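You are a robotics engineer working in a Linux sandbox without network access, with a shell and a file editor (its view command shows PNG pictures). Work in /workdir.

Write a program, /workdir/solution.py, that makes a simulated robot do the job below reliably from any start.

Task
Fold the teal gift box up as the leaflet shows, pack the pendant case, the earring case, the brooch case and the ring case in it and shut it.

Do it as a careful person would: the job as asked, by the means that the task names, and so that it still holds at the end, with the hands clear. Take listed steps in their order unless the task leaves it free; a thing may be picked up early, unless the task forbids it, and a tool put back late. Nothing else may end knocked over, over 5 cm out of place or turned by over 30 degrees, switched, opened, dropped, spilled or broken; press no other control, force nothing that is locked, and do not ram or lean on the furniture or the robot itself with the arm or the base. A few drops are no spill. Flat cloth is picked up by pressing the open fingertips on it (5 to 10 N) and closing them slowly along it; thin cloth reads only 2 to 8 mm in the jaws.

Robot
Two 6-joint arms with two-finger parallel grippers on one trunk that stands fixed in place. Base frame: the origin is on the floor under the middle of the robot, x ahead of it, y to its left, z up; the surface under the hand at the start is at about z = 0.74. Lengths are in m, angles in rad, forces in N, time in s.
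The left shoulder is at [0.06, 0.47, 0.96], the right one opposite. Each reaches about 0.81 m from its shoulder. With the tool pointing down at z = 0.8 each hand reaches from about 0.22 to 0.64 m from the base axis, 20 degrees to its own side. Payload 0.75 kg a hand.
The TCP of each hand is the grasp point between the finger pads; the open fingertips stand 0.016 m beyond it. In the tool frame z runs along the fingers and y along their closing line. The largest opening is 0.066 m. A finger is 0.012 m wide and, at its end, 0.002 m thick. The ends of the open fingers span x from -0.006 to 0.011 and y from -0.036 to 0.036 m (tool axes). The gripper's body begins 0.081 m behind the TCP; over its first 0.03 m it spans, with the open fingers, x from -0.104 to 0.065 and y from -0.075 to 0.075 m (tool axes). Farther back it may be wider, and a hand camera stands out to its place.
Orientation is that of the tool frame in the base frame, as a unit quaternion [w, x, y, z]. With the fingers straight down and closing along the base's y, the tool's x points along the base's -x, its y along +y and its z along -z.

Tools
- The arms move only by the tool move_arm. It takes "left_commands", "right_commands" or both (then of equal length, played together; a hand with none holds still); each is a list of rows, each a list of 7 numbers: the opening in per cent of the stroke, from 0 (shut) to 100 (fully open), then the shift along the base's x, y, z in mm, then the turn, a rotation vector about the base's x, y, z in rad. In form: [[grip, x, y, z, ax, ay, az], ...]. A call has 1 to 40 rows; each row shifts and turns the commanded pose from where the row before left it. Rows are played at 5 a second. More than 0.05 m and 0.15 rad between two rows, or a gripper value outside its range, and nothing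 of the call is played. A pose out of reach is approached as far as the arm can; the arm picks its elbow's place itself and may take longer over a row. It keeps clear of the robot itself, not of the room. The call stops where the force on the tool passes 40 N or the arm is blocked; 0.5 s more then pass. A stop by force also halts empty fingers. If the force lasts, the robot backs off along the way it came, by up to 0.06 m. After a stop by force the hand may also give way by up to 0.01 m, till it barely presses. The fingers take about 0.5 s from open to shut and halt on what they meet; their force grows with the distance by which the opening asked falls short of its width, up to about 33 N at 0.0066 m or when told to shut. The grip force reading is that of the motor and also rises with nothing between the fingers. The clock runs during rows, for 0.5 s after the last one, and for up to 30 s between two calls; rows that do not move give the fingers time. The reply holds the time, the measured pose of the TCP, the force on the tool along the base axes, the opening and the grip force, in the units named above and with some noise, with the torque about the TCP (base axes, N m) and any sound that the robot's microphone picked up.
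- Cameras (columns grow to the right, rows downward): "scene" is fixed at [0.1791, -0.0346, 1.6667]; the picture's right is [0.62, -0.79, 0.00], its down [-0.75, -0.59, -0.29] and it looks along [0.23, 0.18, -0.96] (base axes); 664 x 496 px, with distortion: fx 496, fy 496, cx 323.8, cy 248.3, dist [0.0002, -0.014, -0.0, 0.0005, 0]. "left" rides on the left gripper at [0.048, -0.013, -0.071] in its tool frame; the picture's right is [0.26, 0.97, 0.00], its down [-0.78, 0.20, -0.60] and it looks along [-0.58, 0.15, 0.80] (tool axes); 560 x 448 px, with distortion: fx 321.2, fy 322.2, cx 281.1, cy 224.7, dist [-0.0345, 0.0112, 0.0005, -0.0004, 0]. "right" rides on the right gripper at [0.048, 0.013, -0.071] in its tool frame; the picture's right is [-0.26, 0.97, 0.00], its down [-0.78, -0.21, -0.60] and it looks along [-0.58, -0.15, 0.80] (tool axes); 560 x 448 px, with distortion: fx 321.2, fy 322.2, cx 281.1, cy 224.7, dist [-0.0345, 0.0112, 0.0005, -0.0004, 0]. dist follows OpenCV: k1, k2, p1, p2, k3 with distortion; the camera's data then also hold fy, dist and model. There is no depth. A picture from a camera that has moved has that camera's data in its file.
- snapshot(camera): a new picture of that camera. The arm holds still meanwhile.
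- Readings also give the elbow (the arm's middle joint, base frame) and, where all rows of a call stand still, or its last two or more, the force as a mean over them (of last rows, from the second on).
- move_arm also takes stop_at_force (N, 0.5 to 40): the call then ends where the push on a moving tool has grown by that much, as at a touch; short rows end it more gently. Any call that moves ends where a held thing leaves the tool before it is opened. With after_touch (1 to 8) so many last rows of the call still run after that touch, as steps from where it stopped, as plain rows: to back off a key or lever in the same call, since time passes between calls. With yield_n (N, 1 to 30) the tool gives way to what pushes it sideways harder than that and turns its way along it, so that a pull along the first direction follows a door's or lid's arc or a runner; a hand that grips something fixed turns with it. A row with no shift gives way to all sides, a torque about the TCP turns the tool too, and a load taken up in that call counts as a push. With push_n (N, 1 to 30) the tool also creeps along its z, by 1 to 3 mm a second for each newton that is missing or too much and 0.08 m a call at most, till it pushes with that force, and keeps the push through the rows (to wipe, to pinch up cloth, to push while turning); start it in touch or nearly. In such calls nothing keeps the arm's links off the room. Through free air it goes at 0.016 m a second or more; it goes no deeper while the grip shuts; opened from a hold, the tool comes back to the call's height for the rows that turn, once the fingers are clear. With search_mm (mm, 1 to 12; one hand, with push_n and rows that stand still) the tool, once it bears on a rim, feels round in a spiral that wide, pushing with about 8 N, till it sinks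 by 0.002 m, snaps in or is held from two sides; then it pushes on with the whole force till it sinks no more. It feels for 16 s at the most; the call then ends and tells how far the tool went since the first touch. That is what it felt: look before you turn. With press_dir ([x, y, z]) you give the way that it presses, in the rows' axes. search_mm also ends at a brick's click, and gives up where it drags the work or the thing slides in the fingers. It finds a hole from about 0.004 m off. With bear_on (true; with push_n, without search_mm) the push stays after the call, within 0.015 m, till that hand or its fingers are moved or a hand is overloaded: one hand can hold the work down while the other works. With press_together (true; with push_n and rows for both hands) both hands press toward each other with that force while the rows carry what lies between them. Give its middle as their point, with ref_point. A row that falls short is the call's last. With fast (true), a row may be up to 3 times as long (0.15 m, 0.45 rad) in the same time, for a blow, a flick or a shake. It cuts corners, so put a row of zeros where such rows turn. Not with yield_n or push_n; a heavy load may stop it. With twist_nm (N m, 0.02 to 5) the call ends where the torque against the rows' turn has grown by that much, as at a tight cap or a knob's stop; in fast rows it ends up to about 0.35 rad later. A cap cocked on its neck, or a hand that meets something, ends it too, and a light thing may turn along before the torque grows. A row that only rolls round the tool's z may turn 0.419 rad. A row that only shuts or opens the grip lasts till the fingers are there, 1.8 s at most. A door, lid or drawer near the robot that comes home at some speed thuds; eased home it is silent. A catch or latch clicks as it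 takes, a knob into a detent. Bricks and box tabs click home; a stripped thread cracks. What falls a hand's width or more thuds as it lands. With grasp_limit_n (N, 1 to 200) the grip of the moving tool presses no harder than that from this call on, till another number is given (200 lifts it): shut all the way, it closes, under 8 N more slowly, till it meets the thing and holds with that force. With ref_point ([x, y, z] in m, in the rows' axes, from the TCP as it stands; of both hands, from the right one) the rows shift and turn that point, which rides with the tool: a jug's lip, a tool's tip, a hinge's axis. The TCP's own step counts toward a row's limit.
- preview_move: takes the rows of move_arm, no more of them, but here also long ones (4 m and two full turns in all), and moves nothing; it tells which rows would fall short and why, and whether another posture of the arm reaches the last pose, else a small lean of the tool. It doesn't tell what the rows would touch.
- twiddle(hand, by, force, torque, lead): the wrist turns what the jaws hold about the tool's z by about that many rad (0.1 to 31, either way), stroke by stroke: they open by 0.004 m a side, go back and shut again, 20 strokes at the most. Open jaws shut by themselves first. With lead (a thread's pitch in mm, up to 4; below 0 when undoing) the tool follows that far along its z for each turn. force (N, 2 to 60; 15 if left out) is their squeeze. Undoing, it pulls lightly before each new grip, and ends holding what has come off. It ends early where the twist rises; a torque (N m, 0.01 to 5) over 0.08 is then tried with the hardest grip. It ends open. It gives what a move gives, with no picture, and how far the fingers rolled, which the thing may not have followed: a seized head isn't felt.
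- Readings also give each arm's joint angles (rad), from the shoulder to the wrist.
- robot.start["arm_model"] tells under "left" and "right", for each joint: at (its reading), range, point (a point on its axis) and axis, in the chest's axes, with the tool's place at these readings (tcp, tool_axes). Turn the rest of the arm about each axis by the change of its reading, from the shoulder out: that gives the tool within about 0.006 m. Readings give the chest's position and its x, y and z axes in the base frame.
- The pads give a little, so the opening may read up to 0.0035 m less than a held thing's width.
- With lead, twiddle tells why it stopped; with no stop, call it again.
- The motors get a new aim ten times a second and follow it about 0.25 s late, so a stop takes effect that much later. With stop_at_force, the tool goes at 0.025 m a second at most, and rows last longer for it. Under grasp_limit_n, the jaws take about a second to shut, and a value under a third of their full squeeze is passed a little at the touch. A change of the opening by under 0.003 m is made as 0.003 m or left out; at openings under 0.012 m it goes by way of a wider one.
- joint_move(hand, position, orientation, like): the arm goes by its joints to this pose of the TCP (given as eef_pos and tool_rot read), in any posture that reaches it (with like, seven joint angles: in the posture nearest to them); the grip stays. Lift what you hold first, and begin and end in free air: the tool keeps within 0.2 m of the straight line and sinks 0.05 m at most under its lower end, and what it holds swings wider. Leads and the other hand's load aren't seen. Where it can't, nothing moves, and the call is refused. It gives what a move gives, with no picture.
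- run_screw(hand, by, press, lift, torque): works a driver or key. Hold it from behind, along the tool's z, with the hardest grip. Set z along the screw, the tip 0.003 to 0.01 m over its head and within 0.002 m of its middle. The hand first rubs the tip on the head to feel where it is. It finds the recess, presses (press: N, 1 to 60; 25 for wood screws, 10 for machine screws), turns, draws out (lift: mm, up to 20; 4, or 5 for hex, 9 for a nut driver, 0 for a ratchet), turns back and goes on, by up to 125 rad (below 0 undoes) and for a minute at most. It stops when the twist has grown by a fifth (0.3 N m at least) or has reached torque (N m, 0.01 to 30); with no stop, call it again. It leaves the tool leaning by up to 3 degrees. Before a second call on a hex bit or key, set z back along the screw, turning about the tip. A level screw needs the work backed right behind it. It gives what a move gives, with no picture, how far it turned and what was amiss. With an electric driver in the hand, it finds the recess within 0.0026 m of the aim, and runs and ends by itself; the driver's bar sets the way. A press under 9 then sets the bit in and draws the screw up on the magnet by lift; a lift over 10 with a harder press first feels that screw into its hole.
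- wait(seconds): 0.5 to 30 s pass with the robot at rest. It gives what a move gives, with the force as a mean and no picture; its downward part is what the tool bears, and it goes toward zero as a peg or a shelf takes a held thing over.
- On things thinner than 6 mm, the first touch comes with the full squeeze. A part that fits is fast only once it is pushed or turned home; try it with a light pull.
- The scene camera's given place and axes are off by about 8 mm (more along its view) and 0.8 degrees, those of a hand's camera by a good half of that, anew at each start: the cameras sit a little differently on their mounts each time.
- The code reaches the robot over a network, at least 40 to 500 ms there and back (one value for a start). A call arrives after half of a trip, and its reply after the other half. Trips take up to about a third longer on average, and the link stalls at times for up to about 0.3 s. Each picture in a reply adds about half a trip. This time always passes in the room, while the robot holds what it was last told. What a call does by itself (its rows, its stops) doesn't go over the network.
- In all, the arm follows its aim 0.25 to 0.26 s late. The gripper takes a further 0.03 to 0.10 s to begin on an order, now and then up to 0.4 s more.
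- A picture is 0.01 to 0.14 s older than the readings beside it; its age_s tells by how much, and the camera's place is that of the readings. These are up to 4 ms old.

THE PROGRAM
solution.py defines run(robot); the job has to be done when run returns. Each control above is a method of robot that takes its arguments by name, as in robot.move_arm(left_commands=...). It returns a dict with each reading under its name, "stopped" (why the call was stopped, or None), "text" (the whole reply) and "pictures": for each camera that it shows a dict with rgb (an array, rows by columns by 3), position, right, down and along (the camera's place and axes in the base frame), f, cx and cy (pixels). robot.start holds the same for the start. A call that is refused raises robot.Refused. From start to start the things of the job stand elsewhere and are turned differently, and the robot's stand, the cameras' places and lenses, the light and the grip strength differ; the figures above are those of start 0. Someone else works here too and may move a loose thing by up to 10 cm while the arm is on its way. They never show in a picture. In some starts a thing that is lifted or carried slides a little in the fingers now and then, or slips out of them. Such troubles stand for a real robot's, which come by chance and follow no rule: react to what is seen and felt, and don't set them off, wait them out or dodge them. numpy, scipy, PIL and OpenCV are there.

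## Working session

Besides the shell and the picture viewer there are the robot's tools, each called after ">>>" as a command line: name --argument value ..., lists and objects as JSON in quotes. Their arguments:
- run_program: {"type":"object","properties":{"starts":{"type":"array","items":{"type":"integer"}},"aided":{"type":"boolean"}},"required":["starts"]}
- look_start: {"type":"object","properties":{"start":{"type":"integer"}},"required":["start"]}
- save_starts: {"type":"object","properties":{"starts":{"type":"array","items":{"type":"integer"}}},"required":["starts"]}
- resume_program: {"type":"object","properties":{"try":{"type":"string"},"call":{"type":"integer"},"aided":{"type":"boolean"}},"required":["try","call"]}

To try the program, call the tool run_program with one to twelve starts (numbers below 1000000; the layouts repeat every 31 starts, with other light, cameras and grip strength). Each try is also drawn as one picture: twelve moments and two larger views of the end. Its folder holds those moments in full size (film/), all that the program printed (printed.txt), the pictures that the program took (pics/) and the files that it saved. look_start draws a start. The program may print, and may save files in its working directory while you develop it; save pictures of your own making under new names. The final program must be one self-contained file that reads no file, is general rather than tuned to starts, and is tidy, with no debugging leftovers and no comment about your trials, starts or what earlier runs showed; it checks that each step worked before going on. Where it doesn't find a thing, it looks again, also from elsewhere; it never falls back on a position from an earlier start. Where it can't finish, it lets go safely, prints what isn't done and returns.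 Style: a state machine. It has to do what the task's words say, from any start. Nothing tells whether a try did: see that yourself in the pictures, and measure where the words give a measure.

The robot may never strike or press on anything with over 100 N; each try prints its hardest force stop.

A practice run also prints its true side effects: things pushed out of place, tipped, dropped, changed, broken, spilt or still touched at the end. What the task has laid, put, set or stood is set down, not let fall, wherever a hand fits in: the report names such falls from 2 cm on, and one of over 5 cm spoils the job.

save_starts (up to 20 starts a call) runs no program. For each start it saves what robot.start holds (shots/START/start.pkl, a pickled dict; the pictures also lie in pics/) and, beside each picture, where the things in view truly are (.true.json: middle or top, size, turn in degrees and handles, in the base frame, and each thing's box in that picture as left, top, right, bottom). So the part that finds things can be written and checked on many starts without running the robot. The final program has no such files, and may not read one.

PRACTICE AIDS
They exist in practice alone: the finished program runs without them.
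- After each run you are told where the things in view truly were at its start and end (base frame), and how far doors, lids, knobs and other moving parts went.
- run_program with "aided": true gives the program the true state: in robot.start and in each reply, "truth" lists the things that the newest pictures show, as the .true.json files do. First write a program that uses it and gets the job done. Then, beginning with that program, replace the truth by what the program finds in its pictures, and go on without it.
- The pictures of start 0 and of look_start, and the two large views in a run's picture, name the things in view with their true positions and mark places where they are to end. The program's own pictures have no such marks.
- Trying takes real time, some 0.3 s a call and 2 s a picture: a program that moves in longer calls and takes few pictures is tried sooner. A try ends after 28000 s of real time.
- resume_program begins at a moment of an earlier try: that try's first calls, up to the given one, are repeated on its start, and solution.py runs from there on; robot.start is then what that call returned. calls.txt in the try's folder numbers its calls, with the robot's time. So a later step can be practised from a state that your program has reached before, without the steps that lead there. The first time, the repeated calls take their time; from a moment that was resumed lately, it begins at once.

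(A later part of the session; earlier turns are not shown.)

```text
truly, parts that move: teal gift box back wall turns from 90 (shut) to 0 (open) degrees: -0 at the start, -2.4 to 90.7 on the way, 87 at the end; teal gift box left side turns from 90 (shut) to 0 (open) degrees: 0 at the start, 0 to 140.3 on the way, 89.5 at the end; teal gift box left back ear turns from 90 (shut) to 0 (open) degrees: 0 at the start, -8.9 to 150.1 on the way, 89.4 at the end; teal gift box lid turns from 90 (shut) to 0 (open) degrees: -0 at the start, -0.4 to 95.2 on the way, 95.2 at the end; teal gift box front wall turns from 90 (shut) to 0 (open) degrees: -0 at the start, -1.7 to 90.8 on the way, 89.4 at the end; teal gift box right side turns from 90 (shut) to 0 (open) degrees: 0 at the start, 0 to 142.9 on the way, 89.8 at the end; teal gift box right back ear turns from 90 (shut) to 0 (open) degrees: 0 at the start, -19.4 to 148.3 on the way, 89.3 at the end; teal gift box left lid wing turns from 90 (shut) to 0 (open) degrees: 0 at the start, 0 to 165.8 on the way, 95.4 at the end
The box is folded, packed and shut.

start 66: the program ran to its end; ended at 1591 s after 742 calls; force stops 0; side effects: none; picture: runs/084_start66/film.png
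truly, at the start (base frame, m): teal gift box middle [0.324, 0.234, 0.741], turned -65.0 degrees; pendant case middle [0.31, 0.007, 0.752], turned -85.0 degrees; teal gift box inside top [0.326, 0.235, 0.743], turned -65.0 degrees; earring case middle [0.311, -0.075, 0.752], turned -95.0 degrees; brooch case middle [0.39, 0.008, 0.752], turned -92.0 degrees; ring case middle [0.391, -0.074, 0.752], turned -81.0 degrees; teal gift box lid middle [0.476, 0.306, 0.741], turned to -0.0 degrees (shut 90.0, open 0.0); teal gift box back wall middle [0.403, 0.271, 0.741], turned to -0.0 degrees (shut 90.0, open 0.0); order tray middle [0.351, -0.032, 0.744], turned -89.0 degrees; teal gift box left lid wing middle [0.437, 0.395, 0.741], turned to 0.0 degrees (shut 90.0, open 0.0); teal gift box left back ear middle [0.356, 0.367, 0.741], turned to 0.0 degrees (shut 90.0, open 0.0); teal gift box lid flap middle [0.546, 0.339, 0.741], turned to 0.0 degrees (shut 90.0, open 0.0); teal gift box right lid wing middle [0.52, 0.22, 0.741], turned to 0.0 degrees (shut 90.0, open 0.0); teal gift box right back ear middle [0.447, 0.175, 0.741], turned to 0.0 degrees (shut 90.0, open 0.0); teal gift box right front ear middle [0.29, 0.1, 0.741], turned to -0.0 degrees (shut 90.0, open 0.0); teal gift box left side middle [0.278, 0.33, 0.741], turned to 0.0 degrees (shut 90.0, open 0.0)
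truly, at the end (base frame, m): teal gift box middle [0.299, 0.158, 0.741], turned -56.0 degrees; pendant case middle [0.3, 0.2, 0.751], turned -56.0 degrees; teal gift box inside top [0.301, 0.159, 0.743], turned -56.0 degrees; earring case middle [0.326, -0.098, 0.752], turned -92.0 degrees; brooch case middle [0.394, -0.004, 0.752], turned -90.0 degrees; ring case middle [0.399, -0.086, 0.752], turned -79.0 degrees; polishing cloth middle [0.408, -0.297, 0.756], its own corners [[0.324, -0.263, 0.741], [0.304, -0.345, 0.742], [0.474, -0.295, 0.741], [0.445, -0.172, 0.741]], 32% lying open; teal gift box left back ear middle [0.317, 0.247, 0.762], turned to 87.2 degrees (shut 90.0, open 0.0); teal gift box lid middle [0.428, 0.243, 0.793], turned to 0.2 degrees (shut 90.0, open 0.0); teal gift box left side middle [0.251, 0.23, 0.762], turned to 88.6 degrees (shut 90.0, open 0.0); teal gift box back wall middle [0.369, 0.204, 0.752], turned to 30.2 degrees (shut 90.0, open 0.0); teal gift box right lid wing middle [0.467, 0.175, 0.807], turned to 100.5 degrees (shut 90.0, open 0.0); folded work t-shirt middle [0.372, 0.691, 0.769], turned -89.0 degrees; teal gift box left front ear middle [0.212, 0.174, 0.762], turned to 89.5 degrees (shut 90.0, open 0.0); teal gift box right back ear middle [0.388, 0.14, 0.761], turned to 88.2 degrees (shut 90.0, open 0.0); teal gift box wall top middle [0.246, 0.122, 0.782], turned to 80.4 degrees (shut 90.0, open 0.0)
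truly, parts that move: teal gift box lid turns from 90 (shut) to 0 (open) degrees: -0 at the start, -0.5 to 7.3 on the way, 0.2 at the end; teal gift box back wall turns from 90 (shut) to 0 (open) degrees: -0 at the start, -1 to 81.8 on the way, 30.2 at the end; teal gift box left lid wing turns from 90 (shut) to 0 (open) degrees: 0 at the start, 0 to 164.8 on the way, 95.6 at the end; teal gift box left back ear turns from 90 (shut) to 0 (open) degrees: 0 at the start, -7.7 to 151.1 on the way, 87.2 at the end; teal gift box lid flap turns from 90 (shut) to 0 (open) degrees: 0 at the start, 0 to 110.5 on the way, 62.4 at the end; teal gift box right lid wing turns from 90 (shut) to 0 (open) degrees: 0 at the start, 0 to 172 on the way, 100.5 at the end; teal gift box right back ear turns from 90 (shut) to 0 (open) degrees: 0 at the start, -19.1 to 152.8 on the way, 88.2 at the end; teal gift box right front ear turns from 90 (shut) to 0 (open) degrees: -0 at the start, -19.1 to 149 on the way, 89.5 at the end
Not done: packing the earring case, packing the brooch case, packing the ring case, shutting the lid (it did not work to pack the earring case).

start 67: the program ran to its end; ended at 1846 s after 720 calls; force stops 0; side effects: order tray was pushed out of place; picture: runs/084_start67/film.png
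truly, at the start (base frame, m): teal gift box middle [0.387, 0.282, 0.741], turned -70.0 degrees; pendant case middle [0.378, -0.1, 0.752], turned 4.0 degrees; teal gift box inside top [0.388, 0.283, 0.743], turned -70.0 degrees; earring case middle [0.46, -0.1, 0.752], turned -6.0 degrees; brooch case middle [0.378, -0.02, 0.752], turned -3.0 degrees; ring case middle [0.46, -0.02, 0.752], turned 8.0 degrees; order tray middle [0.418, -0.06, 0.744], turned 0.0 degrees; teal gift box front wall middle [0.305, 0.253, 0.741], turned to -0.0 degrees (shut 90.0, open 0.0); teal gift box right front ear middle [0.34, 0.152, 0.741], turned to -0.0 degrees (shut 90.0, open 0.0); teal gift box right side middle [0.423, 0.182, 0.741], turned to 0.0 degrees (shut 90.0, open 0.0); teal gift box wall top middle [0.283, 0.245, 0.741], turned to -0.0 degrees (shut 90.0, open 0.0); teal gift box inner wall middle [0.261, 0.237, 0.741], turned to 0.0 degrees (shut 90.0, open 0.0); teal gift box right back ear middle [0.504, 0.212, 0.741], turned to 0.0 degrees (shut 90.0, open 0.0); teal gift box back wall middle [0.468, 0.312, 0.741], turned to -0.0 degrees (shut 90.0, open 0.0); teal gift box left front ear middle [0.267, 0.353, 0.741], turned to -0.0 degrees (shut 90.0, open 0.0); teal gift box left side middle [0.35, 0.383, 0.741], turned to 0.0 degrees (shut 90.0, open 0.0)
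truly, at the end (base frame, m): teal gift box inside top [0.356, 0.094, 0.743], turned 3.0 degrees; polishing cloth middle [0.459, -0.298, 0.756], its own corners [[0.374, -0.263, 0.741], [0.354, -0.345, 0.742], [0.524, -0.295, 0.741], [0.505, -0.19, 0.753]], 30% lying open; teal gift box back wall middle [0.353, 0.16, 0.762], turned to 87.0 degrees (shut 90.0, open 0.0); folded work t-shirt middle [0.422, 0.691, 0.769], turned -89.0 degrees; folded work t-shirt middle [0.428, 0.683, 0.749], turned -91.0 degrees; teal gift box lid middle [0.356, 0.1, 0.78], turned to 94.7 degrees (shut 90.0, open 0.0); teal gift box left lid wing middle [0.276, 0.093, 0.765], turned to 94.8 degrees (shut 90.0, open 0.0); teal gift box left side middle [0.27, 0.088, 0.762], turned to 89.7 degrees (shut 90.0, open 0.0); teal gift box right side middle [0.443, 0.097, 0.762], turned to 90.3 degrees (shut 90.0, open 0.0); order tray middle [0.495, -0.085, 0.744], turned -25.0 degrees; teal gift box lid flap middle [0.36, 0.037, 0.762], turned to 84.8 degrees (shut 90.0, open 0.0); teal gift box wall top middle [0.36, 0.029, 0.782], turned to 82.4 degrees (shut 90.0, open 0.0); teal gift box inner wall middle [0.36, 0.033, 0.763], turned to 96.4 degrees (shut 90.0, open 0.0); teal gift box front wall middle [0.36, 0.026, 0.762], turned to 89.3 degrees (shut 90.0, open 0.0)
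truly, parts that move: teal gift box front wall turns from 90 (shut) to 0 (open) degrees: -0 at the start, -0.1 to 90.8 on the way, 89.3 at the end; teal gift box right front ear turns from 90 (shut) to 0 (open) degrees: -0 at the start, -23.5 to 144.6 on the way, 89.5 at the end; teal gift box right side turns from 90 (shut) to 0 (open) degrees: 0 at the start, 0 to 144.4 on the way, 90.3 at the end; teal gift box wall top turns from 90 (shut) to 0 (open) degrees: -0 at the start, -0.5 to 84.3 on the way, 82.4 at the end; teal gift box inner wall turns from 90 (shut) to 0 (open) degrees: 0 at the start, -1.3 to 130.1 on the way, 96.4 at the end; teal gift box right back ear turns from 90 (shut) to 0 (open) degrees: 0 at the start, -23.5 to 146.8 on the way, 89.3 at the end; teal gift box back wall turns from 90 (shut) to 0 (open) degrees: -0 at the start, -0.6 to 90.6 on the way, 87 at the end; teal gift box left front ear turns from 90 (shut) to 0 (open) degrees: -0 at the start, -7.3 to 151.3 on the way, 89.5 at the end
The box is folded, packed and shut.

start 68: the program ran to its end; ended at 1935 s after 829 calls; force stops 7, the hardest at 47 N; side effects: none; picture: runs/084_start68/film.png
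truly, at the start (base frame, m): teal gift box middle [0.305, 0.177, 0.741], turned -91.0 degrees; pendant case middle [0.272, -0.146, 0.752], turned 12.0 degrees; teal gift box inside top [0.306, 0.177, 0.743], turned -91.0 degrees; earring case middle [0.353, -0.135, 0.752], turned 2.0 degrees; brooch case middle [0.26, -0.067, 0.752], turned 5.0 degrees; ring case middle [0.342, -0.056, 0.752], turned 16.0 degrees; order tray middle [0.306, -0.101, 0.744], turned 8.0 degrees; polishing cloth middle [0.408, -0.347, 0.756], its own corners [[0.324, -0.313, 0.741], [0.304, -0.395, 0.742], [0.474, -0.345, 0.741], [0.445, -0.222, 0.741]], 32% lying open; teal gift box right side middle [0.302, 0.071, 0.741], turned to 0.0 degrees (shut 90.0, open 0.0); teal gift box back wall middle [0.391, 0.176, 0.741], turned to -0.0 degrees (shut 90.0, open 0.0); teal gift box right back ear middle [0.388, 0.069, 0.741], turned to 0.0 degrees (shut 90.0, open 0.0); teal gift box front wall middle [0.218, 0.179, 0.741], turned to -0.0 degrees (shut 90.0, open 0.0); teal gift box right front ear middle [0.214, 0.073, 0.741], turned to -0.0 degrees (shut 90.0, open 0.0); teal gift box lid middle [0.473, 0.174, 0.741], turned to -0.0 degrees (shut 90.0, open 0.0); teal gift box right lid wing middle [0.473, 0.077, 0.741], turned to 0.0 degrees (shut 90.0, open 0.0); teal gift box wall top middle [0.194, 0.18, 0.741], turned to -0.0 degrees (shut 90.0, open 0.0)
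truly, at the end (base frame, m): teal gift box middle [0.324, 0.169, 0.742], turned -100.0 degrees; pendant case middle [0.265, -0.155, 0.752], turned 9.0 degrees; teal gift box inside top [0.326, 0.168, 0.743], turned -100.0 degrees; earring case middle [0.347, -0.147, 0.752], turned 0.0 degrees; brooch case middle [0.258, -0.076, 0.752], turned 2.0 degrees; ring case middle [0.339, -0.068, 0.752], turned 14.0 degrees; polishing cloth middle [0.408, -0.347, 0.756], its own corners [[0.324, -0.313, 0.741], [0.304, -0.395, 0.742], [0.474, -0.345, 0.741], [0.445, -0.222, 0.741]], 32% lying open; teal gift box left side middle [0.339, 0.255, 0.762], turned to 88.5 degrees (shut 90.0, open 0.0); teal gift box left back ear middle [0.398, 0.221, 0.762], turned to 86.8 degrees (shut 90.0, open 0.0); folded work t-shirt middle [0.372, 0.641, 0.769], turned -89.0 degrees; folded work t-shirt middle [0.378, 0.633, 0.749], turned -91.0 degrees; teal gift box wall top middle [0.261, 0.179, 0.782], turned to 80.8 degrees (shut 90.0, open 0.0); teal gift box inner wall middle [0.265, 0.179, 0.763], turned to 98.0 degrees (shut 90.0, open 0.0); teal gift box front wall middle [0.258, 0.18, 0.762], turned to 89.3 degrees (shut 90.0, open 0.0); teal gift box left lid wing middle [0.506, 0.218, 0.756], turned to 99.4 degrees (shut 90.0, open 0.0); teal gift box back wall middle [0.41, 0.154, 0.742], turned to -0.1 degrees (shut 90.0, open 0.0)
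truly, parts that move: teal gift box right side turns from 90 (shut) to 0 (open) degrees: 0 at the start, 0 to 143.4 on the way, 88.4 at the end; teal gift box back wall turns from 90 (shut) to 0 (open) degrees: -0 at the start, -0.8 to 1.7 on the way, -0.1 at the end; teal gift box right back ear turns from 90 (shut) to 0 (open) degrees: 0 at the start, -20.5 to 148 on the way, 85.1 at the end; teal gift box front wall turns from 90 (shut) to 0 (open) degrees: -0 at the start, -0.3 to 99.5 on the way, 89.3 at the end; teal gift box right front ear turns from 90 (shut) to 0 (open) degrees: -0 at the start, -20.6 to 149.7 on the way, 89.5 at the end; teal gift box lid turns from 90 (shut) to 0 (open) degrees: -0 at the start, -1.6 to 1.1 on the way, 0 at the end; teal gift box right lid wing turns from 90 (shut) to 0 (open) degrees: 0 at the start, 0 to 54.1 on the way, 27.9 at the end; teal gift box wall top turns from 90 (shut) to 0 (open) degrees: -0 at the start, -1 to 81.7 on the way, 80.8 at the end
Not done: folding the box, packing the pendant case, packing the earring case, packing the brooch case, packing the ring case, shutting the lid (it did not work to fold the right wing up).

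start 70: the program ran to its end; ended at 1613 s after 721 calls; force stops 0; side effects: none; picture: runs/084_start70/film.png
truly, at the start (base frame, m): teal gift box middle [0.439, 0.128, 0.741], turned -56.0 degrees; pendant case middle [0.464, -0.211, 0.752], turned 92.0 degrees; teal gift box inside top [0.44, 0.128, 0.743], turned -56.0 degrees; earring case middle [0.466, -0.129, 0.752], turned 82.0 degrees; brooch case middle [0.384, -0.209, 0.752], turned 85.0 degrees; ring case middle [0.386, -0.127, 0.752], turned 96.0 degrees; order tray middle [0.425, -0.17, 0.744], turned 88.0 degrees; teal gift box wall top middle [0.347, 0.066, 0.741], turned to -0.0 degrees (shut 90.0, open 0.0); teal gift box front wall middle [0.367, 0.079, 0.741], turned to -0.0 degrees (shut 90.0, open 0.0); teal gift box inner wall middle [0.328, 0.054, 0.741], turned to 0.0 degrees (shut 90.0, open 0.0); teal gift box left front ear middle [0.307, 0.167, 0.741], turned to -0.0 degrees (shut 90.0, open 0.0); teal gift box left side middle [0.38, 0.216, 0.741], turned to 0.0 degrees (shut 90.0, open 0.0); teal gift box right front ear middle [0.425, -0.01, 0.741], turned to -0.0 degrees (shut 90.0, open 0.0); teal gift box right side middle [0.498, 0.039, 0.741], turned to 0.0 degrees (shut 90.0, open 0.0); teal gift box back wall middle [0.511, 0.176, 0.741], turned to -0.0 degrees (shut 90.0, open 0.0); teal gift box left back ear middle [0.452, 0.264, 0.741], turned to 0.0 degrees (shut 90.0, open 0.0)
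truly, at the end (base frame, m): teal gift box middle [0.347, -0.003, 0.741], turned 17.0 degrees; teal gift box inside top [0.346, -0.002, 0.743], turned 17.0 degrees; brooch case middle [0.385, -0.211, 0.752], turned 86.0 degrees; folded work t-shirt middle [0.522, 0.541, 0.769], turned -89.0 degrees; folded work t-shirt middle [0.528, 0.533, 0.749], turned -91.0 degrees; polishing cloth middle [0.558, -0.447, 0.756], its own corners [[0.474, -0.413, 0.741], [0.454, -0.495, 0.742], [0.624, -0.445, 0.741], [0.595, -0.322, 0.741]], 32% lying open; order tray middle [0.426, -0.172, 0.744], turned 89.0 degrees; teal gift box left front ear middle [0.307, -0.082, 0.762], turned to 89.5 degrees (shut 90.0, open 0.0); teal gift box wall top middle [0.366, -0.064, 0.782], turned to 82.0 degrees (shut 90.0, open 0.0); teal gift box front wall middle [0.367, -0.067, 0.762], turned to 89.3 degrees (shut 90.0, open 0.0); teal gift box back wall middle [0.327, 0.061, 0.762], turned to 87.5 degrees (shut 90.0, open 0.0); teal gift box inner wall middle [0.364, -0.061, 0.763], turned to 96.9 degrees (shut 90.0, open 0.0); teal gift box lid flap middle [0.363, -0.056, 0.759], turned to 84.0 degrees (shut 90.0, open 0.0); teal gift box left back ear middle [0.267, 0.038, 0.761], turned to 89.3 degrees (shut 90.0, open 0.0); teal gift box left side middle [0.264, -0.029, 0.762], turned to 89.7 degrees (shut 90.0, open 0.0); teal gift box left lid wing middle [0.268, -0.022, 0.763], turned to 94.5 degrees (shut 90.0, open 0.0)
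truly, parts that move: teal gift box wall top turns from 90 (shut) to 0 (open) degrees: -0 at the start, -0.4 to 85.8 on the way, 82 at the end; teal gift box front wall turns from 90 (shut) to 0 (open) degrees: -0 at the start, -0.1 to 90.7 on the way, 89.3 at the end; teal gift box inner wall turns from 90 (shut) to 0 (open) degrees: 0 at the start, 0 to 123.2 on the way, 96.9 at the end; teal gift box left front ear turns from 90 (shut) to 0 (open) degrees: -0 at the start, -8.4 to 149 on the way, 89.5 at the end; teal gift box left side turns from 90 (shut) to 0 (open) degrees: 0 at the start, 0 to 140.4 on the way, 89.7 at the end; teal gift box right front ear turns from 90 (shut) to 0 (open) degrees: -0 at the start, -20 to 143.8 on the way, 89.5 at the end; teal gift box right side turns from 90 (shut) to 0 (open) degrees: 0 at the start, 0 to 143.2 on the way, 90.6 at the end; teal gift box back wall turns from 90 (shut) to 0 (open) degrees: -0 at the start, -0.9 to 90.7 on the way, 87.5 at the end
The box is folded, packed and shut.

start 71: the program ran to its end; ended at 2625 s after 892 calls; force stops 0; side effects: none; picture: runs/084_start71/film.png
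truly, at the start (base frame, m): teal gift box middle [0.398, 0.057, 0.741], turned 7.0 degrees; pendant case middle [0.291, -0.178, 0.752], turned -76.0 degrees; teal gift box inside top [0.398, 0.058, 0.743], turned 7.0 degrees; earring case middle [0.305, -0.259, 0.752], turned -86.0 degrees; brooch case middle [0.37, -0.164, 0.752], turned -83.0 degrees; ring case middle [0.384, -0.245, 0.752], turned -72.0 degrees; teal gift box left side middle [0.293, 0.044, 0.741], turned to 0.0 degrees (shut 90.0, open 0.0); teal gift box front wall middle [0.409, -0.03, 0.741], turned to -0.0 degrees (shut 90.0, open 0.0); teal gift box left front ear middle [0.303, -0.044, 0.741], turned to -0.0 degrees (shut 90.0, open 0.0); teal gift box wall top middle [0.412, -0.053, 0.741], turned to -0.0 degrees (shut 90.0, open 0.0); teal gift box inner wall middle [0.414, -0.076, 0.741], turned to 0.0 degrees (shut 90.0, open 0.0); teal gift box back wall middle [0.388, 0.143, 0.741], turned to -0.0 degrees (shut 90.0, open 0.0); teal gift box left back ear middle [0.283, 0.129, 0.741], turned to 0.0 degrees (shut 90.0, open 0.0); teal gift box right side middle [0.504, 0.069, 0.741], turned to 0.0 degrees (shut 90.0, open 0.0); teal gift box right front ear middle [0.515, -0.018, 0.741], turned to -0.0 degrees (shut 90.0, open 0.0); polishing cloth middle [0.458, -0.447, 0.756], its own corners [[0.374, -0.413, 0.741], [0.354, -0.495, 0.742], [0.524, -0.445, 0.741], [0.495, -0.322, 0.741]], 32% lying open
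truly, at the end (base frame, m): teal gift box middle [0.371, 0.084, 0.741], turned -17.0 degrees; pendant case middle [0.291, -0.178, 0.752], turned -76.0 degrees; teal gift box inside top [0.372, 0.085, 0.743], turned -17.0 degrees; earring case middle [0.305, -0.259, 0.752], turned -86.0 degrees; brooch case middle [0.342, -0.177, 0.752], turned -75.0 degrees; ring case middle [0.384, -0.245, 0.752], turned -72.0 degrees; teal gift box lid flap middle [0.433, 0.28, 0.844], turned to 55.7 degrees (shut 90.0, open 0.0); teal gift box left lid wing middle [0.338, 0.248, 0.809], turned to 94.8 degrees (shut 90.0, open 0.0); polishing cloth middle [0.458, -0.447, 0.756], its own corners [[0.374, -0.413, 0.741], [0.354, -0.495, 0.742], [0.524, -0.445, 0.741], [0.495, -0.322, 0.741]], 32% lying open; folded work t-shirt middle [0.422, 0.541, 0.769], turned -89.0 degrees; folded work t-shirt middle [0.428, 0.533, 0.749], turned -91.0 degrees; teal gift box lid middle [0.417, 0.23, 0.796], turned to -0.3 degrees (shut 90.0, open 0.0); order tray middle [0.337, -0.21, 0.744], turned -80.0 degrees; teal gift box right lid wing middle [0.491, 0.2, 0.809], turned to 101.1 degrees (shut 90.0, open 0.0); teal gift box left back ear middle [0.329, 0.164, 0.762], turned to 87.7 degrees (shut 90.0, open 0.0); teal gift box back wall middle [0.396, 0.164, 0.752], turned to 32.3 degrees (shut 90.0, open 0.0)
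truly, parts that move: teal gift box left side turns from 90 (shut) to 0 (open) degrees: 0 at the start, 0 to 142.2 on the way, 88.7 at the end; teal gift box front wall turns from 90 (shut) to 0 (open) degrees: -0 at the start, -1.9 to 90.7 on the way, 89.3 at the end; teal gift box left front ear turns from 90 (shut) to 0 (open) degrees: -0 at the start, -17.2 to 142.7 on the way, 89.5 at the end; teal gift box wall top turns from 90 (shut) to 0 (open) degrees: -0 at the start, -0.3 to 87.7 on the way, 85.2 at the end; teal gift box inner wall turns from 90 (shut) to 0 (open) degrees: 0 at the start, -1 to 122.7 on the way, 93.7 at the end; teal gift box back wall turns from 90 (shut) to 0 (open) degrees: -0 at the start, -0.5 to 32.3 on the way, 32.3 at the end; teal gift box left back ear turns from 90 (shut) to 0 (open) degrees: 0 at the start, -17.2 to 150.8 on the way, 87.7 at the end; teal gift box right side turns from 90 (shut) to 0 (open) degrees: 0 at the start, 0 to 136.1 on the way, 91.8 at the end
Not done: packing the pendant case, packing the earring case, packing the brooch case, packing the ring case, shutting the lid (the pendant case is not to be seen).

start 74: the program ran to its end; ended at 1778 s after 729 calls; force stops 0; side effects: none; picture: runs/084_start74/film.png
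truly, at the start (base frame, m): teal gift box middle [0.38, 0.149, 0.741], turned 180.0 degrees; pendant case middle [0.4, -0.165, 0.752], turned -86.0 degrees; teal gift box inside top [0.38, 0.147, 0.743], turned 180.0 degrees; earring case middle [0.4, -0.247, 0.752], turned -96.0 degrees; brooch case middle [0.48, -0.165, 0.752], turned -93.0 degrees; ring case middle [0.48, -0.247, 0.752], turned -82.0 degrees; order tray middle [0.44, -0.205, 0.744], turned -90.0 degrees; teal gift box lid flap middle [0.378, -0.097, 0.741], turned to 0.0 degrees (shut 90.0, open 0.0); teal gift box back wall middle [0.379, 0.062, 0.741], turned to -0.0 degrees (shut 90.0, open 0.0); teal gift box right back ear middle [0.273, 0.063, 0.741], turned to 0.0 degrees (shut 90.0, open 0.0); teal gift box right side middle [0.273, 0.149, 0.741], turned to 0.0 degrees (shut 90.0, open 0.0); teal gift box lid middle [0.378, -0.02, 0.741], turned to 0.0 degrees (shut 90.0, open 0.0); teal gift box right lid wing middle [0.282, -0.022, 0.741], turned to 0.0 degrees (shut 90.0, open 0.0); teal gift box left lid wing middle [0.475, -0.023, 0.741], turned to 0.0 degrees (shut 90.0, open 0.0); teal gift box front wall middle [0.38, 0.235, 0.741], turned to -0.0 degrees (shut 90.0, open 0.0); teal gift box left back ear middle [0.485, 0.062, 0.741], turned to 0.0 degrees (shut 90.0, open 0.0)
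truly, at the end (base frame, m): teal gift box middle [0.324, 0.008, 0.741], turned -44.0 degrees; folded work t-shirt middle [0.472, 0.541, 0.769], turned -89.0 degrees; folded work t-shirt middle [0.478, 0.533, 0.749], turned -91.0 degrees; polishing cloth middle [0.508, -0.447, 0.756], its own corners [[0.424, -0.413, 0.741], [0.404, -0.495, 0.742], [0.574, -0.445, 0.741], [0.545, -0.322, 0.741]], 32% lying open; order tray middle [0.44, -0.205, 0.744], turned -90.0 degrees; teal gift box left back ear middle [0.323, 0.098, 0.761], turned to 89.3 degrees (shut 90.0, open 0.0); teal gift box left lid wing middle [0.271, 0.067, 0.764], turned to 97.7 degrees (shut 90.0, open 0.0); teal gift box left side middle [0.262, 0.068, 0.762], turned to 89.6 degrees (shut 90.0, open 0.0); teal gift box back wall middle [0.371, 0.056, 0.762], turned to 87.1 degrees (shut 90.0, open 0.0); teal gift box right side middle [0.387, -0.053, 0.762], turned to 89.6 degrees (shut 90.0, open 0.0); teal gift box wall top middle [0.28, -0.038, 0.782], turned to 79.2 degrees (shut 90.0, open 0.0); teal gift box front wall middle [0.278, -0.04, 0.762], turned to 89.4 degrees (shut 90.0, open 0.0); teal gift box inner wall middle [0.283, -0.035, 0.763], turned to 99.6 degrees (shut 90.0, open 0.0); teal gift box lid middle [0.329, 0.013, 0.779], turned to 95.5 degrees (shut 90.0, open 0.0)
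truly, parts that move: teal gift box lid flap turns from 90 (shut) to 0 (open) degrees: 0 at the start, 0 to 116.5 on the way, 84 at the end; teal gift box back wall turns from 90 (shut) to 0 (open) degrees: -0 at the start, -0.4 to 90.8 on the way, 87.1 at the end; teal gift box right back ear turns from 90 (shut) to 0 (open) degrees: 0 at the start, -9 to 146.7 on the way, 89.3 at the end; teal gift box right side turns from 90 (shut) to 0 (open) degrees: 0 at the start, 0 to 138.7 on the way, 89.6 at the end; teal gift box lid turns from 90 (shut) to 0 (open) degrees: 0 at the start, -0.5 to 95.5 on the way, 95.5 at the end; teal gift box right lid wing turns from 90 (shut) to 0 (open) degrees: 0 at the start, 0 to 169.5 on the way, 98.4 at the end; teal gift box left lid wing turns from 90 (shut) to 0 (open) degrees: 0 at the start, 0 to 172 on the way, 97.7 at the end; teal gift box front wall turns from 90 (shut) to 0 (open) degrees: -0 at the start, -0.1 to 90.7 on the way, 89.4 at the end
The box is folded, packed and shut.

start 75: the program ran to its end; ended at 1718 s after 684 calls; force stops 0; side effects: none; picture: runs/084_start75/film.png
truly, at the start (base frame, m): teal gift box middle [0.336, 0.17, 0.741], turned -108.0 degrees; pendant case middle [0.318, -0.12, 0.752], turned -89.0 degrees; teal gift box inside top [0.338, 0.17, 0.743], turned -108.0 degrees; earring case middle [0.314, -0.202, 0.752], turned -99.0 degrees; brooch case middle [0.398, -0.124, 0.752], turned -96.0 degrees; ring case middle [0.394, -0.206, 0.752], turned -85.0 degrees; teal gift box right side middle [0.303, 0.069, 0.741], turned to 0.0 degrees (shut 90.0, open 0.0); teal gift box right back ear middle [0.385, 0.043, 0.741], turned to 0.0 degrees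 (shut 90.0, open 0.0); teal gift box back wall middle [0.419, 0.144, 0.741], turned to -0.0 degrees (shut 90.0, open 0.0); teal gift box right front ear middle [0.22, 0.096, 0.741], turned to -0.0 degrees (shut 90.0, open 0.0); teal gift box front wall middle [0.253, 0.197, 0.741], turned to -0.0 degrees (shut 90.0, open 0.0); teal gift box wall top middle [0.231, 0.204, 0.741], turned to -0.0 degrees (shut 90.0, open 0.0); teal gift box right lid wing middle [0.469, 0.026, 0.741], turned to 0.0 degrees (shut 90.0, open 0.0); teal gift box inner wall middle [0.209, 0.211, 0.741], turned to -0.0 degrees (shut 90.0, open 0.0); teal gift box lid middle [0.496, 0.119, 0.741], turned to -0.0 degrees (shut 90.0, open 0.0); teal gift box left side middle [0.369, 0.272, 0.741], turned to 0.0 degrees (shut 90.0, open 0.0)
truly, at the end (base frame, m): teal gift box middle [0.325, 0.043, 0.741], turned -38.0 degrees; teal gift box inside top [0.326, 0.045, 0.743], turned -38.0 degrees; polishing cloth middle [0.458, -0.397, 0.756], its own corners [[0.374, -0.363, 0.741], [0.354, -0.445, 0.742], [0.524, -0.395, 0.741], [0.495, -0.272, 0.741]], 32% lying open; folded work t-shirt middle [0.422, 0.591, 0.769], turned -89.0 degrees; folded work t-shirt middle [0.428, 0.583, 0.749], turned -91.0 degrees; order tray middle [0.356, -0.162, 0.744], turned -93.0 degrees; teal gift box left back ear middle [0.313, 0.133, 0.761], turned to 89.3 degrees (shut 90.0, open 0.0); teal gift box left lid wing middle [0.264, 0.097, 0.763], turned to 94.9 degrees (shut 90.0, open 0.0); teal gift box back wall middle [0.366, 0.097, 0.762], turned to 87.1 degrees (shut 90.0, open 0.0); teal gift box left side middle [0.257, 0.097, 0.762], turned to 89.7 degrees (shut 90.0, open 0.0); teal gift box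 lid middle [0.329, 0.049, 0.778], turned to 95.9 degrees (shut 90.0, open 0.0); teal gift box left front ear middle [0.237, 0.031, 0.762], turned to 89.5 degrees (shut 90.0, open 0.0); teal gift box wall top middle [0.286, -0.007, 0.782], turned to 85.7 degrees (shut 90.0, open 0.0); teal gift box front wall middle [0.284, -0.009, 0.762], turned to 89.3 degrees (shut 90.0, open 0.0); teal gift box inner wall middle [0.288, -0.004, 0.762], turned to 93.2 degrees (shut 90.0, open 0.0); teal gift box right side middle [0.393, -0.009, 0.762], turned to 91.4 degrees (shut 90.0, open 0.0)
truly, parts that move: teal gift box right side turns from 90 (shut) to 0 (open) degrees: 0 at the start, 0 to 142.8 on the way, 91.4 at the end; teal gift box right back ear turns from 90 (shut) to 0 (open) degrees: 0 at the start, -18.9 to 146.5 on the way, 89.4 at the end; teal gift box back wall turns from 90 (shut) to 0 (open) degrees: -0 at the start, -0.4 to 90.7 on the way, 87.1 at the end; teal gift box right front ear turns from 90 (shut) to 0 (open) degrees: -0 at the start, -19 to 144.5 on the way, 89.5 at the end; teal gift box front wall turns from 90 (shut) to 0 (open) degrees: -0 at the start, -0.2 to 90.7 on the way, 89.3 at the end; teal gift box wall top turns from 90 (shut) to 0 (open) degrees: -0 at the start, -0 to 85.8 on the way, 85.7 at the end; teal gift box right lid wing turns from 90 (shut) to 0 (open) degrees: 0 at the start, 0 to 172 on the way, 100.7 at the end; teal gift box inner wall turns from 90 (shut) to 0 (open) degrees: -0 at the start, -1 to 122.1 on the way, 93.2 at the end
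The box is folded, packed and shut.

start 76: the program ran to its end; ended at 1444 s after 662 calls; force stops 0; side effects: none; picture: runs/084_start76/film.png
truly, at the start (base frame, m): teal gift box middle [0.374, 0.113, 0.741], turned -55.0 degrees; pendant case middle [0.412, -0.235, 0.752], turned 6.0 degrees; teal gift box inside top [0.376, 0.114, 0.743], turned -55.0 degrees; earring case middle [0.494, -0.232, 0.752], turned -4.0 degrees; brooch case middle [0.409, -0.155, 0.752], turned -1.0 degrees; ring case middle [0.491, -0.152, 0.752], turned 10.0 degrees; teal gift box front wall middle [0.303, 0.063, 0.741], turned to -0.0 degrees (shut 90.0, open 0.0); teal gift box wall top middle [0.284, 0.05, 0.741], turned to -0.0 degrees (shut 90.0, open 0.0); teal gift box inner wall middle [0.265, 0.037, 0.741], turned to 0.0 degrees (shut 90.0, open 0.0); teal gift box right front ear middle [0.363, -0.025, 0.741], turned to -0.0 degrees (shut 90.0, open 0.0); teal gift box right side middle [0.435, 0.026, 0.741], turned to 0.0 degrees (shut 90.0, open 0.0); teal gift box left front ear middle [0.241, 0.15, 0.741], turned to -0.0 degrees (shut 90.0, open 0.0); teal gift box back wall middle [0.445, 0.163, 0.741], turned to -0.0 degrees (shut 90.0, open 0.0); teal gift box left side middle [0.313, 0.2, 0.741], turned to 0.0 degrees (shut 90.0, open 0.0); teal gift box right back ear middle [0.506, 0.075, 0.741], turned to 0.0 degrees (shut 90.0, open 0.0); order tray middle [0.451, -0.193, 0.744], turned 2.0 degrees
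truly, at the end (base frame, m): teal gift box middle [0.318, -0.014, 0.741], turned -41.0 degrees; teal gift box inside top [0.319, -0.013, 0.743], turned -41.0 degrees; polishing cloth middle [0.458, -0.447, 0.756], its own corners [[0.374, -0.413, 0.741], [0.354, -0.495, 0.742], [0.524, -0.445, 0.741], [0.495, -0.322, 0.741]], 32% lying open; folded work t-shirt middle [0.422, 0.541, 0.769], turned -89.0 degrees; folded work t-shirt middle [0.428, 0.533, 0.749], turned -91.0 degrees; order tray middle [0.45, -0.194, 0.744], turned 2.0 degrees; teal gift box wall top middle [0.277, -0.062, 0.782], turned to 88.2 degrees (shut 90.0, open 0.0); teal gift box right side middle [0.384, -0.071, 0.762], turned to 89.6 degrees (shut 90.0, open 0.0); teal gift box left back ear middle [0.312, 0.076, 0.761], turned to 89.3 degrees (shut 90.0, open 0.0); teal gift box front wall middle [0.274, -0.065, 0.762], turned to 89.2 degrees (shut 90.0, open 0.0); teal gift box inner wall middle [0.279, -0.059, 0.762], turned to 90.8 degrees (shut 90.0, open 0.0); teal gift box left lid wing middle [0.261, 0.042, 0.766], turned to 97.0 degrees (shut 90.0, open 0.0); teal gift box left side middle [0.253, 0.043, 0.762], turned to 89.6 degrees (shut 90.0, open 0.0); teal gift box back wall middle [0.362, 0.037, 0.762], turned to 87.0 degrees (shut 90.0, open 0.0); teal gift box lid middle [0.323, -0.009, 0.78], turned to 94.2 degrees (shut 90.0, open 0.0); teal gift box left front ear middle [0.23, -0.022, 0.762], turned to 89.5 degrees (shut 90.0, open 0.0)
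truly, parts that move: teal gift box front wall turns from 90 (shut) to 0 (open) degrees: -0 at the start, -1.8 to 90.8 on the way, 89.2 at the end; teal gift box wall top turns from 90 (shut) to 0 (open) degrees: -0 at the start, -0 to 89.2 on the way, 88.2 at the end; teal gift box inner wall turns from 90 (shut) to 0 (open) degrees: 0 at the start, -1.2 to 129.8 on the way, 90.8 at the end; teal gift box right front ear turns from 90 (shut) to 0 (open) degrees: -0 at the start, -22.9 to 148.9 on the way, 89.5 at the end; teal gift box right side turns from 90 (shut) to 0 (open) degrees: 0 at the start, 0 to 144.2 on the way, 89.6 at the end; teal gift box left front ear turns from 90 (shut) to 0 (open) degrees: -0 at the start, -6.6 to 151.1 on the way, 89.5 at the end; teal gift box back wall turns from 90 (shut) to 0 (open) degrees: -0 at the start, -0.9 to 90.8 on the way, 87 at the end; teal gift box left side turns from 90 (shut) to 0 (open) degrees: 0 at the start, 0 to 139.2 on the way, 89.6 at the end
The box is folded, packed and shut.

start 77: the program ran to its end; ended at 2043 s after 859 calls; force stops 0; side effects: none; picture: runs/084_start77/film.png
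truly, at the start (base frame, m): teal gift box middle [0.412, 0.069, 0.741], turned 32.0 degrees; pendant case middle [0.406, -0.224, 0.752], turned -83.0 degrees; teal gift box inside top [0.411, 0.071, 0.743], turned 32.0 degrees; earring case middle [0.41, -0.306, 0.752], turned -93.0 degrees; brooch case middle [0.486, -0.22, 0.752], turned -90.0 degrees; ring case middle [0.49, -0.302, 0.752], turned -79.0 degrees; teal gift box left side middle [0.321, 0.013, 0.741], turned to 0.0 degrees (shut 90.0, open 0.0); teal gift box left back ear middle [0.276, 0.087, 0.741], turned to 0.0 degrees (shut 90.0, open 0.0); teal gift box back wall middle [0.367, 0.143, 0.741], turned to -0.0 degrees (shut 90.0, open 0.0); teal gift box front wall middle [0.458, -0.005, 0.741], turned to -0.0 degrees (shut 90.0, open 0.0); teal gift box left front ear middle [0.368, -0.062, 0.741], turned to -0.0 degrees (shut 90.0, open 0.0); teal gift box wall top middle [0.47, -0.025, 0.741], turned to -0.0 degrees (shut 90.0, open 0.0); teal gift box left lid wing middle [0.24, 0.164, 0.741], turned to 0.0 degrees (shut 90.0, open 0.0); teal gift box lid middle [0.324, 0.212, 0.741], turned to 0.0 degrees (shut 90.0, open 0.0); teal gift box right side middle [0.503, 0.125, 0.741], turned to 0.0 degrees (shut 90.0, open 0.0); teal gift box inner wall middle [0.482, -0.044, 0.741], turned to 0.0 degrees (shut 90.0, open 0.0)
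truly, at the end (base frame, m): teal gift box middle [0.284, 0.01, 0.741], turned -19.0 degrees; teal gift box inside top [0.284, 0.012, 0.743], turned -19.0 degrees; folded work t-shirt middle [0.422, 0.491, 0.769], turned -89.0 degrees; folded work t-shirt middle [0.428, 0.483, 0.749], turned -91.0 degrees; polishing cloth middle [0.458, -0.497, 0.756], its own corners [[0.374, -0.463, 0.741], [0.354, -0.545, 0.742], [0.524, -0.495, 0.741], [0.495, -0.372, 0.741]], 32% lying open; order tray middle [0.447, -0.262, 0.744], turned -87.0 degrees; teal gift box back wall middle [0.306, 0.074, 0.762], turned to 86.7 degrees (shut 90.0, open 0.0); teal gift box wall top middle [0.263, -0.049, 0.781], turned to 91.2 degrees (shut 90.0, open 0.0); teal gift box front wall middle [0.262, -0.053, 0.762], turned to 89.2 degrees (shut 90.0, open 0.0); teal gift box inner wall middle [0.264, -0.046, 0.762], turned to 87.8 degrees (shut 90.0, open 0.0); teal gift box lid flap middle [0.265, -0.042, 0.768], turned to 86.8 degrees (shut 90.0, open 0.0); teal gift box left lid wing middle [0.209, 0.041, 0.768], turned to 94.3 degrees (shut 90.0, open 0.0); teal gift box lid middle [0.286, 0.017, 0.783], turned to 92.2 degrees (shut 90.0, open 0.0); teal gift box left side middle [0.202, 0.039, 0.762], turned to 90.7 degrees (shut 90.0, open 0.0); teal gift box right side middle [0.365, -0.018, 0.762], turned to 91.4 degrees (shut 90.0, open 0.0)
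truly, parts that move: teal gift box left side turns from 90 (shut) to 0 (open) degrees: 0 at the start, 0 to 140.5 on the way, 90.7 at the end; teal gift box left back ear turns from 90 (shut) to 0 (open) degrees: 0 at the start, -13.1 to 148 on the way, 89.3 at the end; teal gift box back wall turns from 90 (shut) to 0 (open) degrees: -0 at the start, -1.4 to 90.7 on the way, 86.7 at the end; teal gift box front wall turns from 90 (shut) to 0 (open) degrees: -0 at the start, -0.1 to 90.8 on the way, 89.2 at the end; teal gift box left front ear turns from 90 (shut) to 0 (open) degrees: -0 at the start, -13.1 to 145.6 on the way, 89.5 at the end; teal gift box wall top turns from 90 (shut) to 0 (open) degrees: -0 at the start, -0 to 92.3 on the way, 91.2 at the end; teal gift box left lid wing turns from 90 (shut) to 0 (open) degrees: 0 at the start, 0 to 170.4 on the way, 94.3 at the end; teal gift box lid turns from 90 (shut) to 0 (open) degrees: 0 at the start, -0.5 to 92.2 on the way, 92.2 at the end
The box is folded, packed and shut.
```

```bash
cd /workdir; for d in runs/084_start*; do echo -n "${d:9} "; grep ^END $d/log.txt | sed -e 's/ Ls .*//' | cut -c1-420; done; for s in 64 68; do echo == $s; grep -n "fold the right wing up" runs/084_start$s/log.txt | cut -c1-200 | head -8; done
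```

```text
start62 END 887 {'pack the pendant case': 4, 'pack the brooch case': 3} ['the box is not to be seen', 'the box is not to be seen', 'the fingers missed the pendant case', 'the fingers missed the brooch case', 'the fingers missed the brooch case']
start64 END 824 {'crease the inner wall': 2, 'fold the inner wall down': 5, 'stand the right side upright': 2, 'fold the right wing up': 6} ['the right arm was stopped on its way: out of reach', 'the right hand was stopped: stopped in row 4 (right hand): the force on the tool passed its limit at 40 N (the readings are from after the stop); the commanded pose is now the measured one', 'the right hand was stopped: stopped in r
start65 END 786 {'fold the inner wall down': 2, 'fold the right wing up': 2} ['the box is not to be seen']
start66 END 742 {'crease the inner wall': 2, 'lift the right wing': 2, 'fold the flap up': 2, 'pack the earring case': 6} ['the box is not to be seen', 'the box is not to be seen', 'the box is not to be seen', 'the box is not to be seen', 'the box is not to be seen', 'the box is not to be seen', 'the box is not to be seen', 'it did not work to pack the earring case']
start67 END 720 {} []
start68 END 829 {'crease the inner wall': 2, 'fold the inner wall down': 4, 'stand the right side upright': 2, 'lift the left wing': 3, 'lift the right wing': 2, 'fold the right wing up': 6} ['the fingers missed the wall', 'the fingers missed the wall', 'the right hand was stopped: stopped in row 17 (right hand): the force on the tool passed its limit at 40 N (the readings are from after the stop); the commanded pose is now 
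start70 END 721 {'lift the left wing': 2} ['the box is not to be seen', 'the box is not to be seen']
start71 END 892 {'lift the inner': 2, 'fold the inner wall down': 2} ['the pendant case is not to be seen', 'the pendant case is not to be seen', 'the pendant case is not to be seen', 'the pendant case is not to be seen', 'the pendant case is not to be seen', 'the pendant case is not to be seen', 'the pendant case is not to be seen', 'the pendant case is not to be seen', 'the pendant case is not to be seen']
start74 END 729 {'lift the left wing': 2, 'lift the right wing': 2} ['the box is not to be seen', 'no hand finds a way to fold the flap up']
start75 END 684 {} []
start76 END 662 {} []
start77 END 859 {'lift the flap': 2, 'fold the flap up': 3, 'pack the pendant case': 2, 'shut the lid': 4} ['the pendant case has moved']
== 64
497:694 PLAN 15s fold the right wing up right 0.24 [2.845, 0.015, 0.559, 0.0, -1.0] [([-54, 150, 19], [0.0, 0.0, 3.142])] 3 [ 281.7  133.1 -100.8]
499:696 PLAN 16s fold the right wing up right 0.24 [2.845, 0.015, 0.559, 0.0, -1.0] [([-54, 150, 19], [0.0, 0.0, 3.142])] 3 [ 281.8  133.1 -100.7]
506:705 PLAN 1s fold the right wing up right 0.29 [2.845, 0.015, 0.559, 0.0, 1.0] [([-54, 180, 19], [0.0, 0.0, 3.142])]  
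518:728 PLAN 1s fold the right wing up right 0.25 [2.845, 0.015, 0.559, 0.0, -1.0] [([-14, 207, 18], [0.384, 3.665, 0.0])]  
530:750 PLAN 1s fold the right wing up right 0.21 [2.845, 0.015, 0.559, 0.0, 1.0] [([-16, 211, 19], [0.384, 3.665, 4.712])]  
542:773 PLAN 1s fold the right wing up right 0.21 [2.845, 0.015, 0.559, 0.0, -1.0] [([-54, 150, 19], [0.0, 0.0, 3.142])]  
553:794 PLAN 1s fold the right wing up right 0.17 [2.845, 0.015, 0.384, 0.262, 1.0] [([-50, 214, 19], [0.0, 0.0, 1.571])]  
565:817 PLAN 1s fold the right wing up right 0.15 [2.845, 0.015, 0.384, 0.262, -1.0] [([-19, 154, 16], [0.75, 3.142, 4.712])]  
== 68
490:706 PLAN 1s fold the right wing up right 0.26 [2.845, 0.015, 0.559, 0.0, 1.0] [([-54, 180, 19], [0.0, 0.0, 3.142])]  
502:730 PLAN 1s fold the right wing up right 0.20 [2.845, 0.0, 0.559, 0.262, -1.0] [([-16, 211, 19], [0.384, 3.665, 4.712])]  
514:754 PLAN 1s fold the right wing up right 0.19 [2.845, 0.015, 0.559, 0.0, -1.0] [([-14, 207, 18], [0.384, 3.665, 0.0])]  
526:777 PLAN 1s fold the right wing up right 0.16 [2.845, 0.0, 0.559, 0.262, 1.0] [([-54, 180, 19], [0.0, 0.0, 3.142])]  
537:799 PLAN 1s fold the right wing up right 0.12 [2.845, 0.015, 0.559, 0.262, -1.0] [([-54, 206, 19], [0.384, 4.712, 4.712])]  
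549:822 PLAN 1s fold the right wing up right 0.09 [2.845, 0.015, 0.559, 0.262, 1.0] [([-51, 212, 21], [0.384, 5.236, 3.142])]  
550:822 GIVE UP it did not work to fold the right wing up
552:END 829 {'crease the inner wall': 2, 'fold the inner wall down': 4, 'stand the right side upright': 2, 'lift the left wing': 3, 'lift the right wing': 2, 'fold the right wing up': 6} ['the fingers
```

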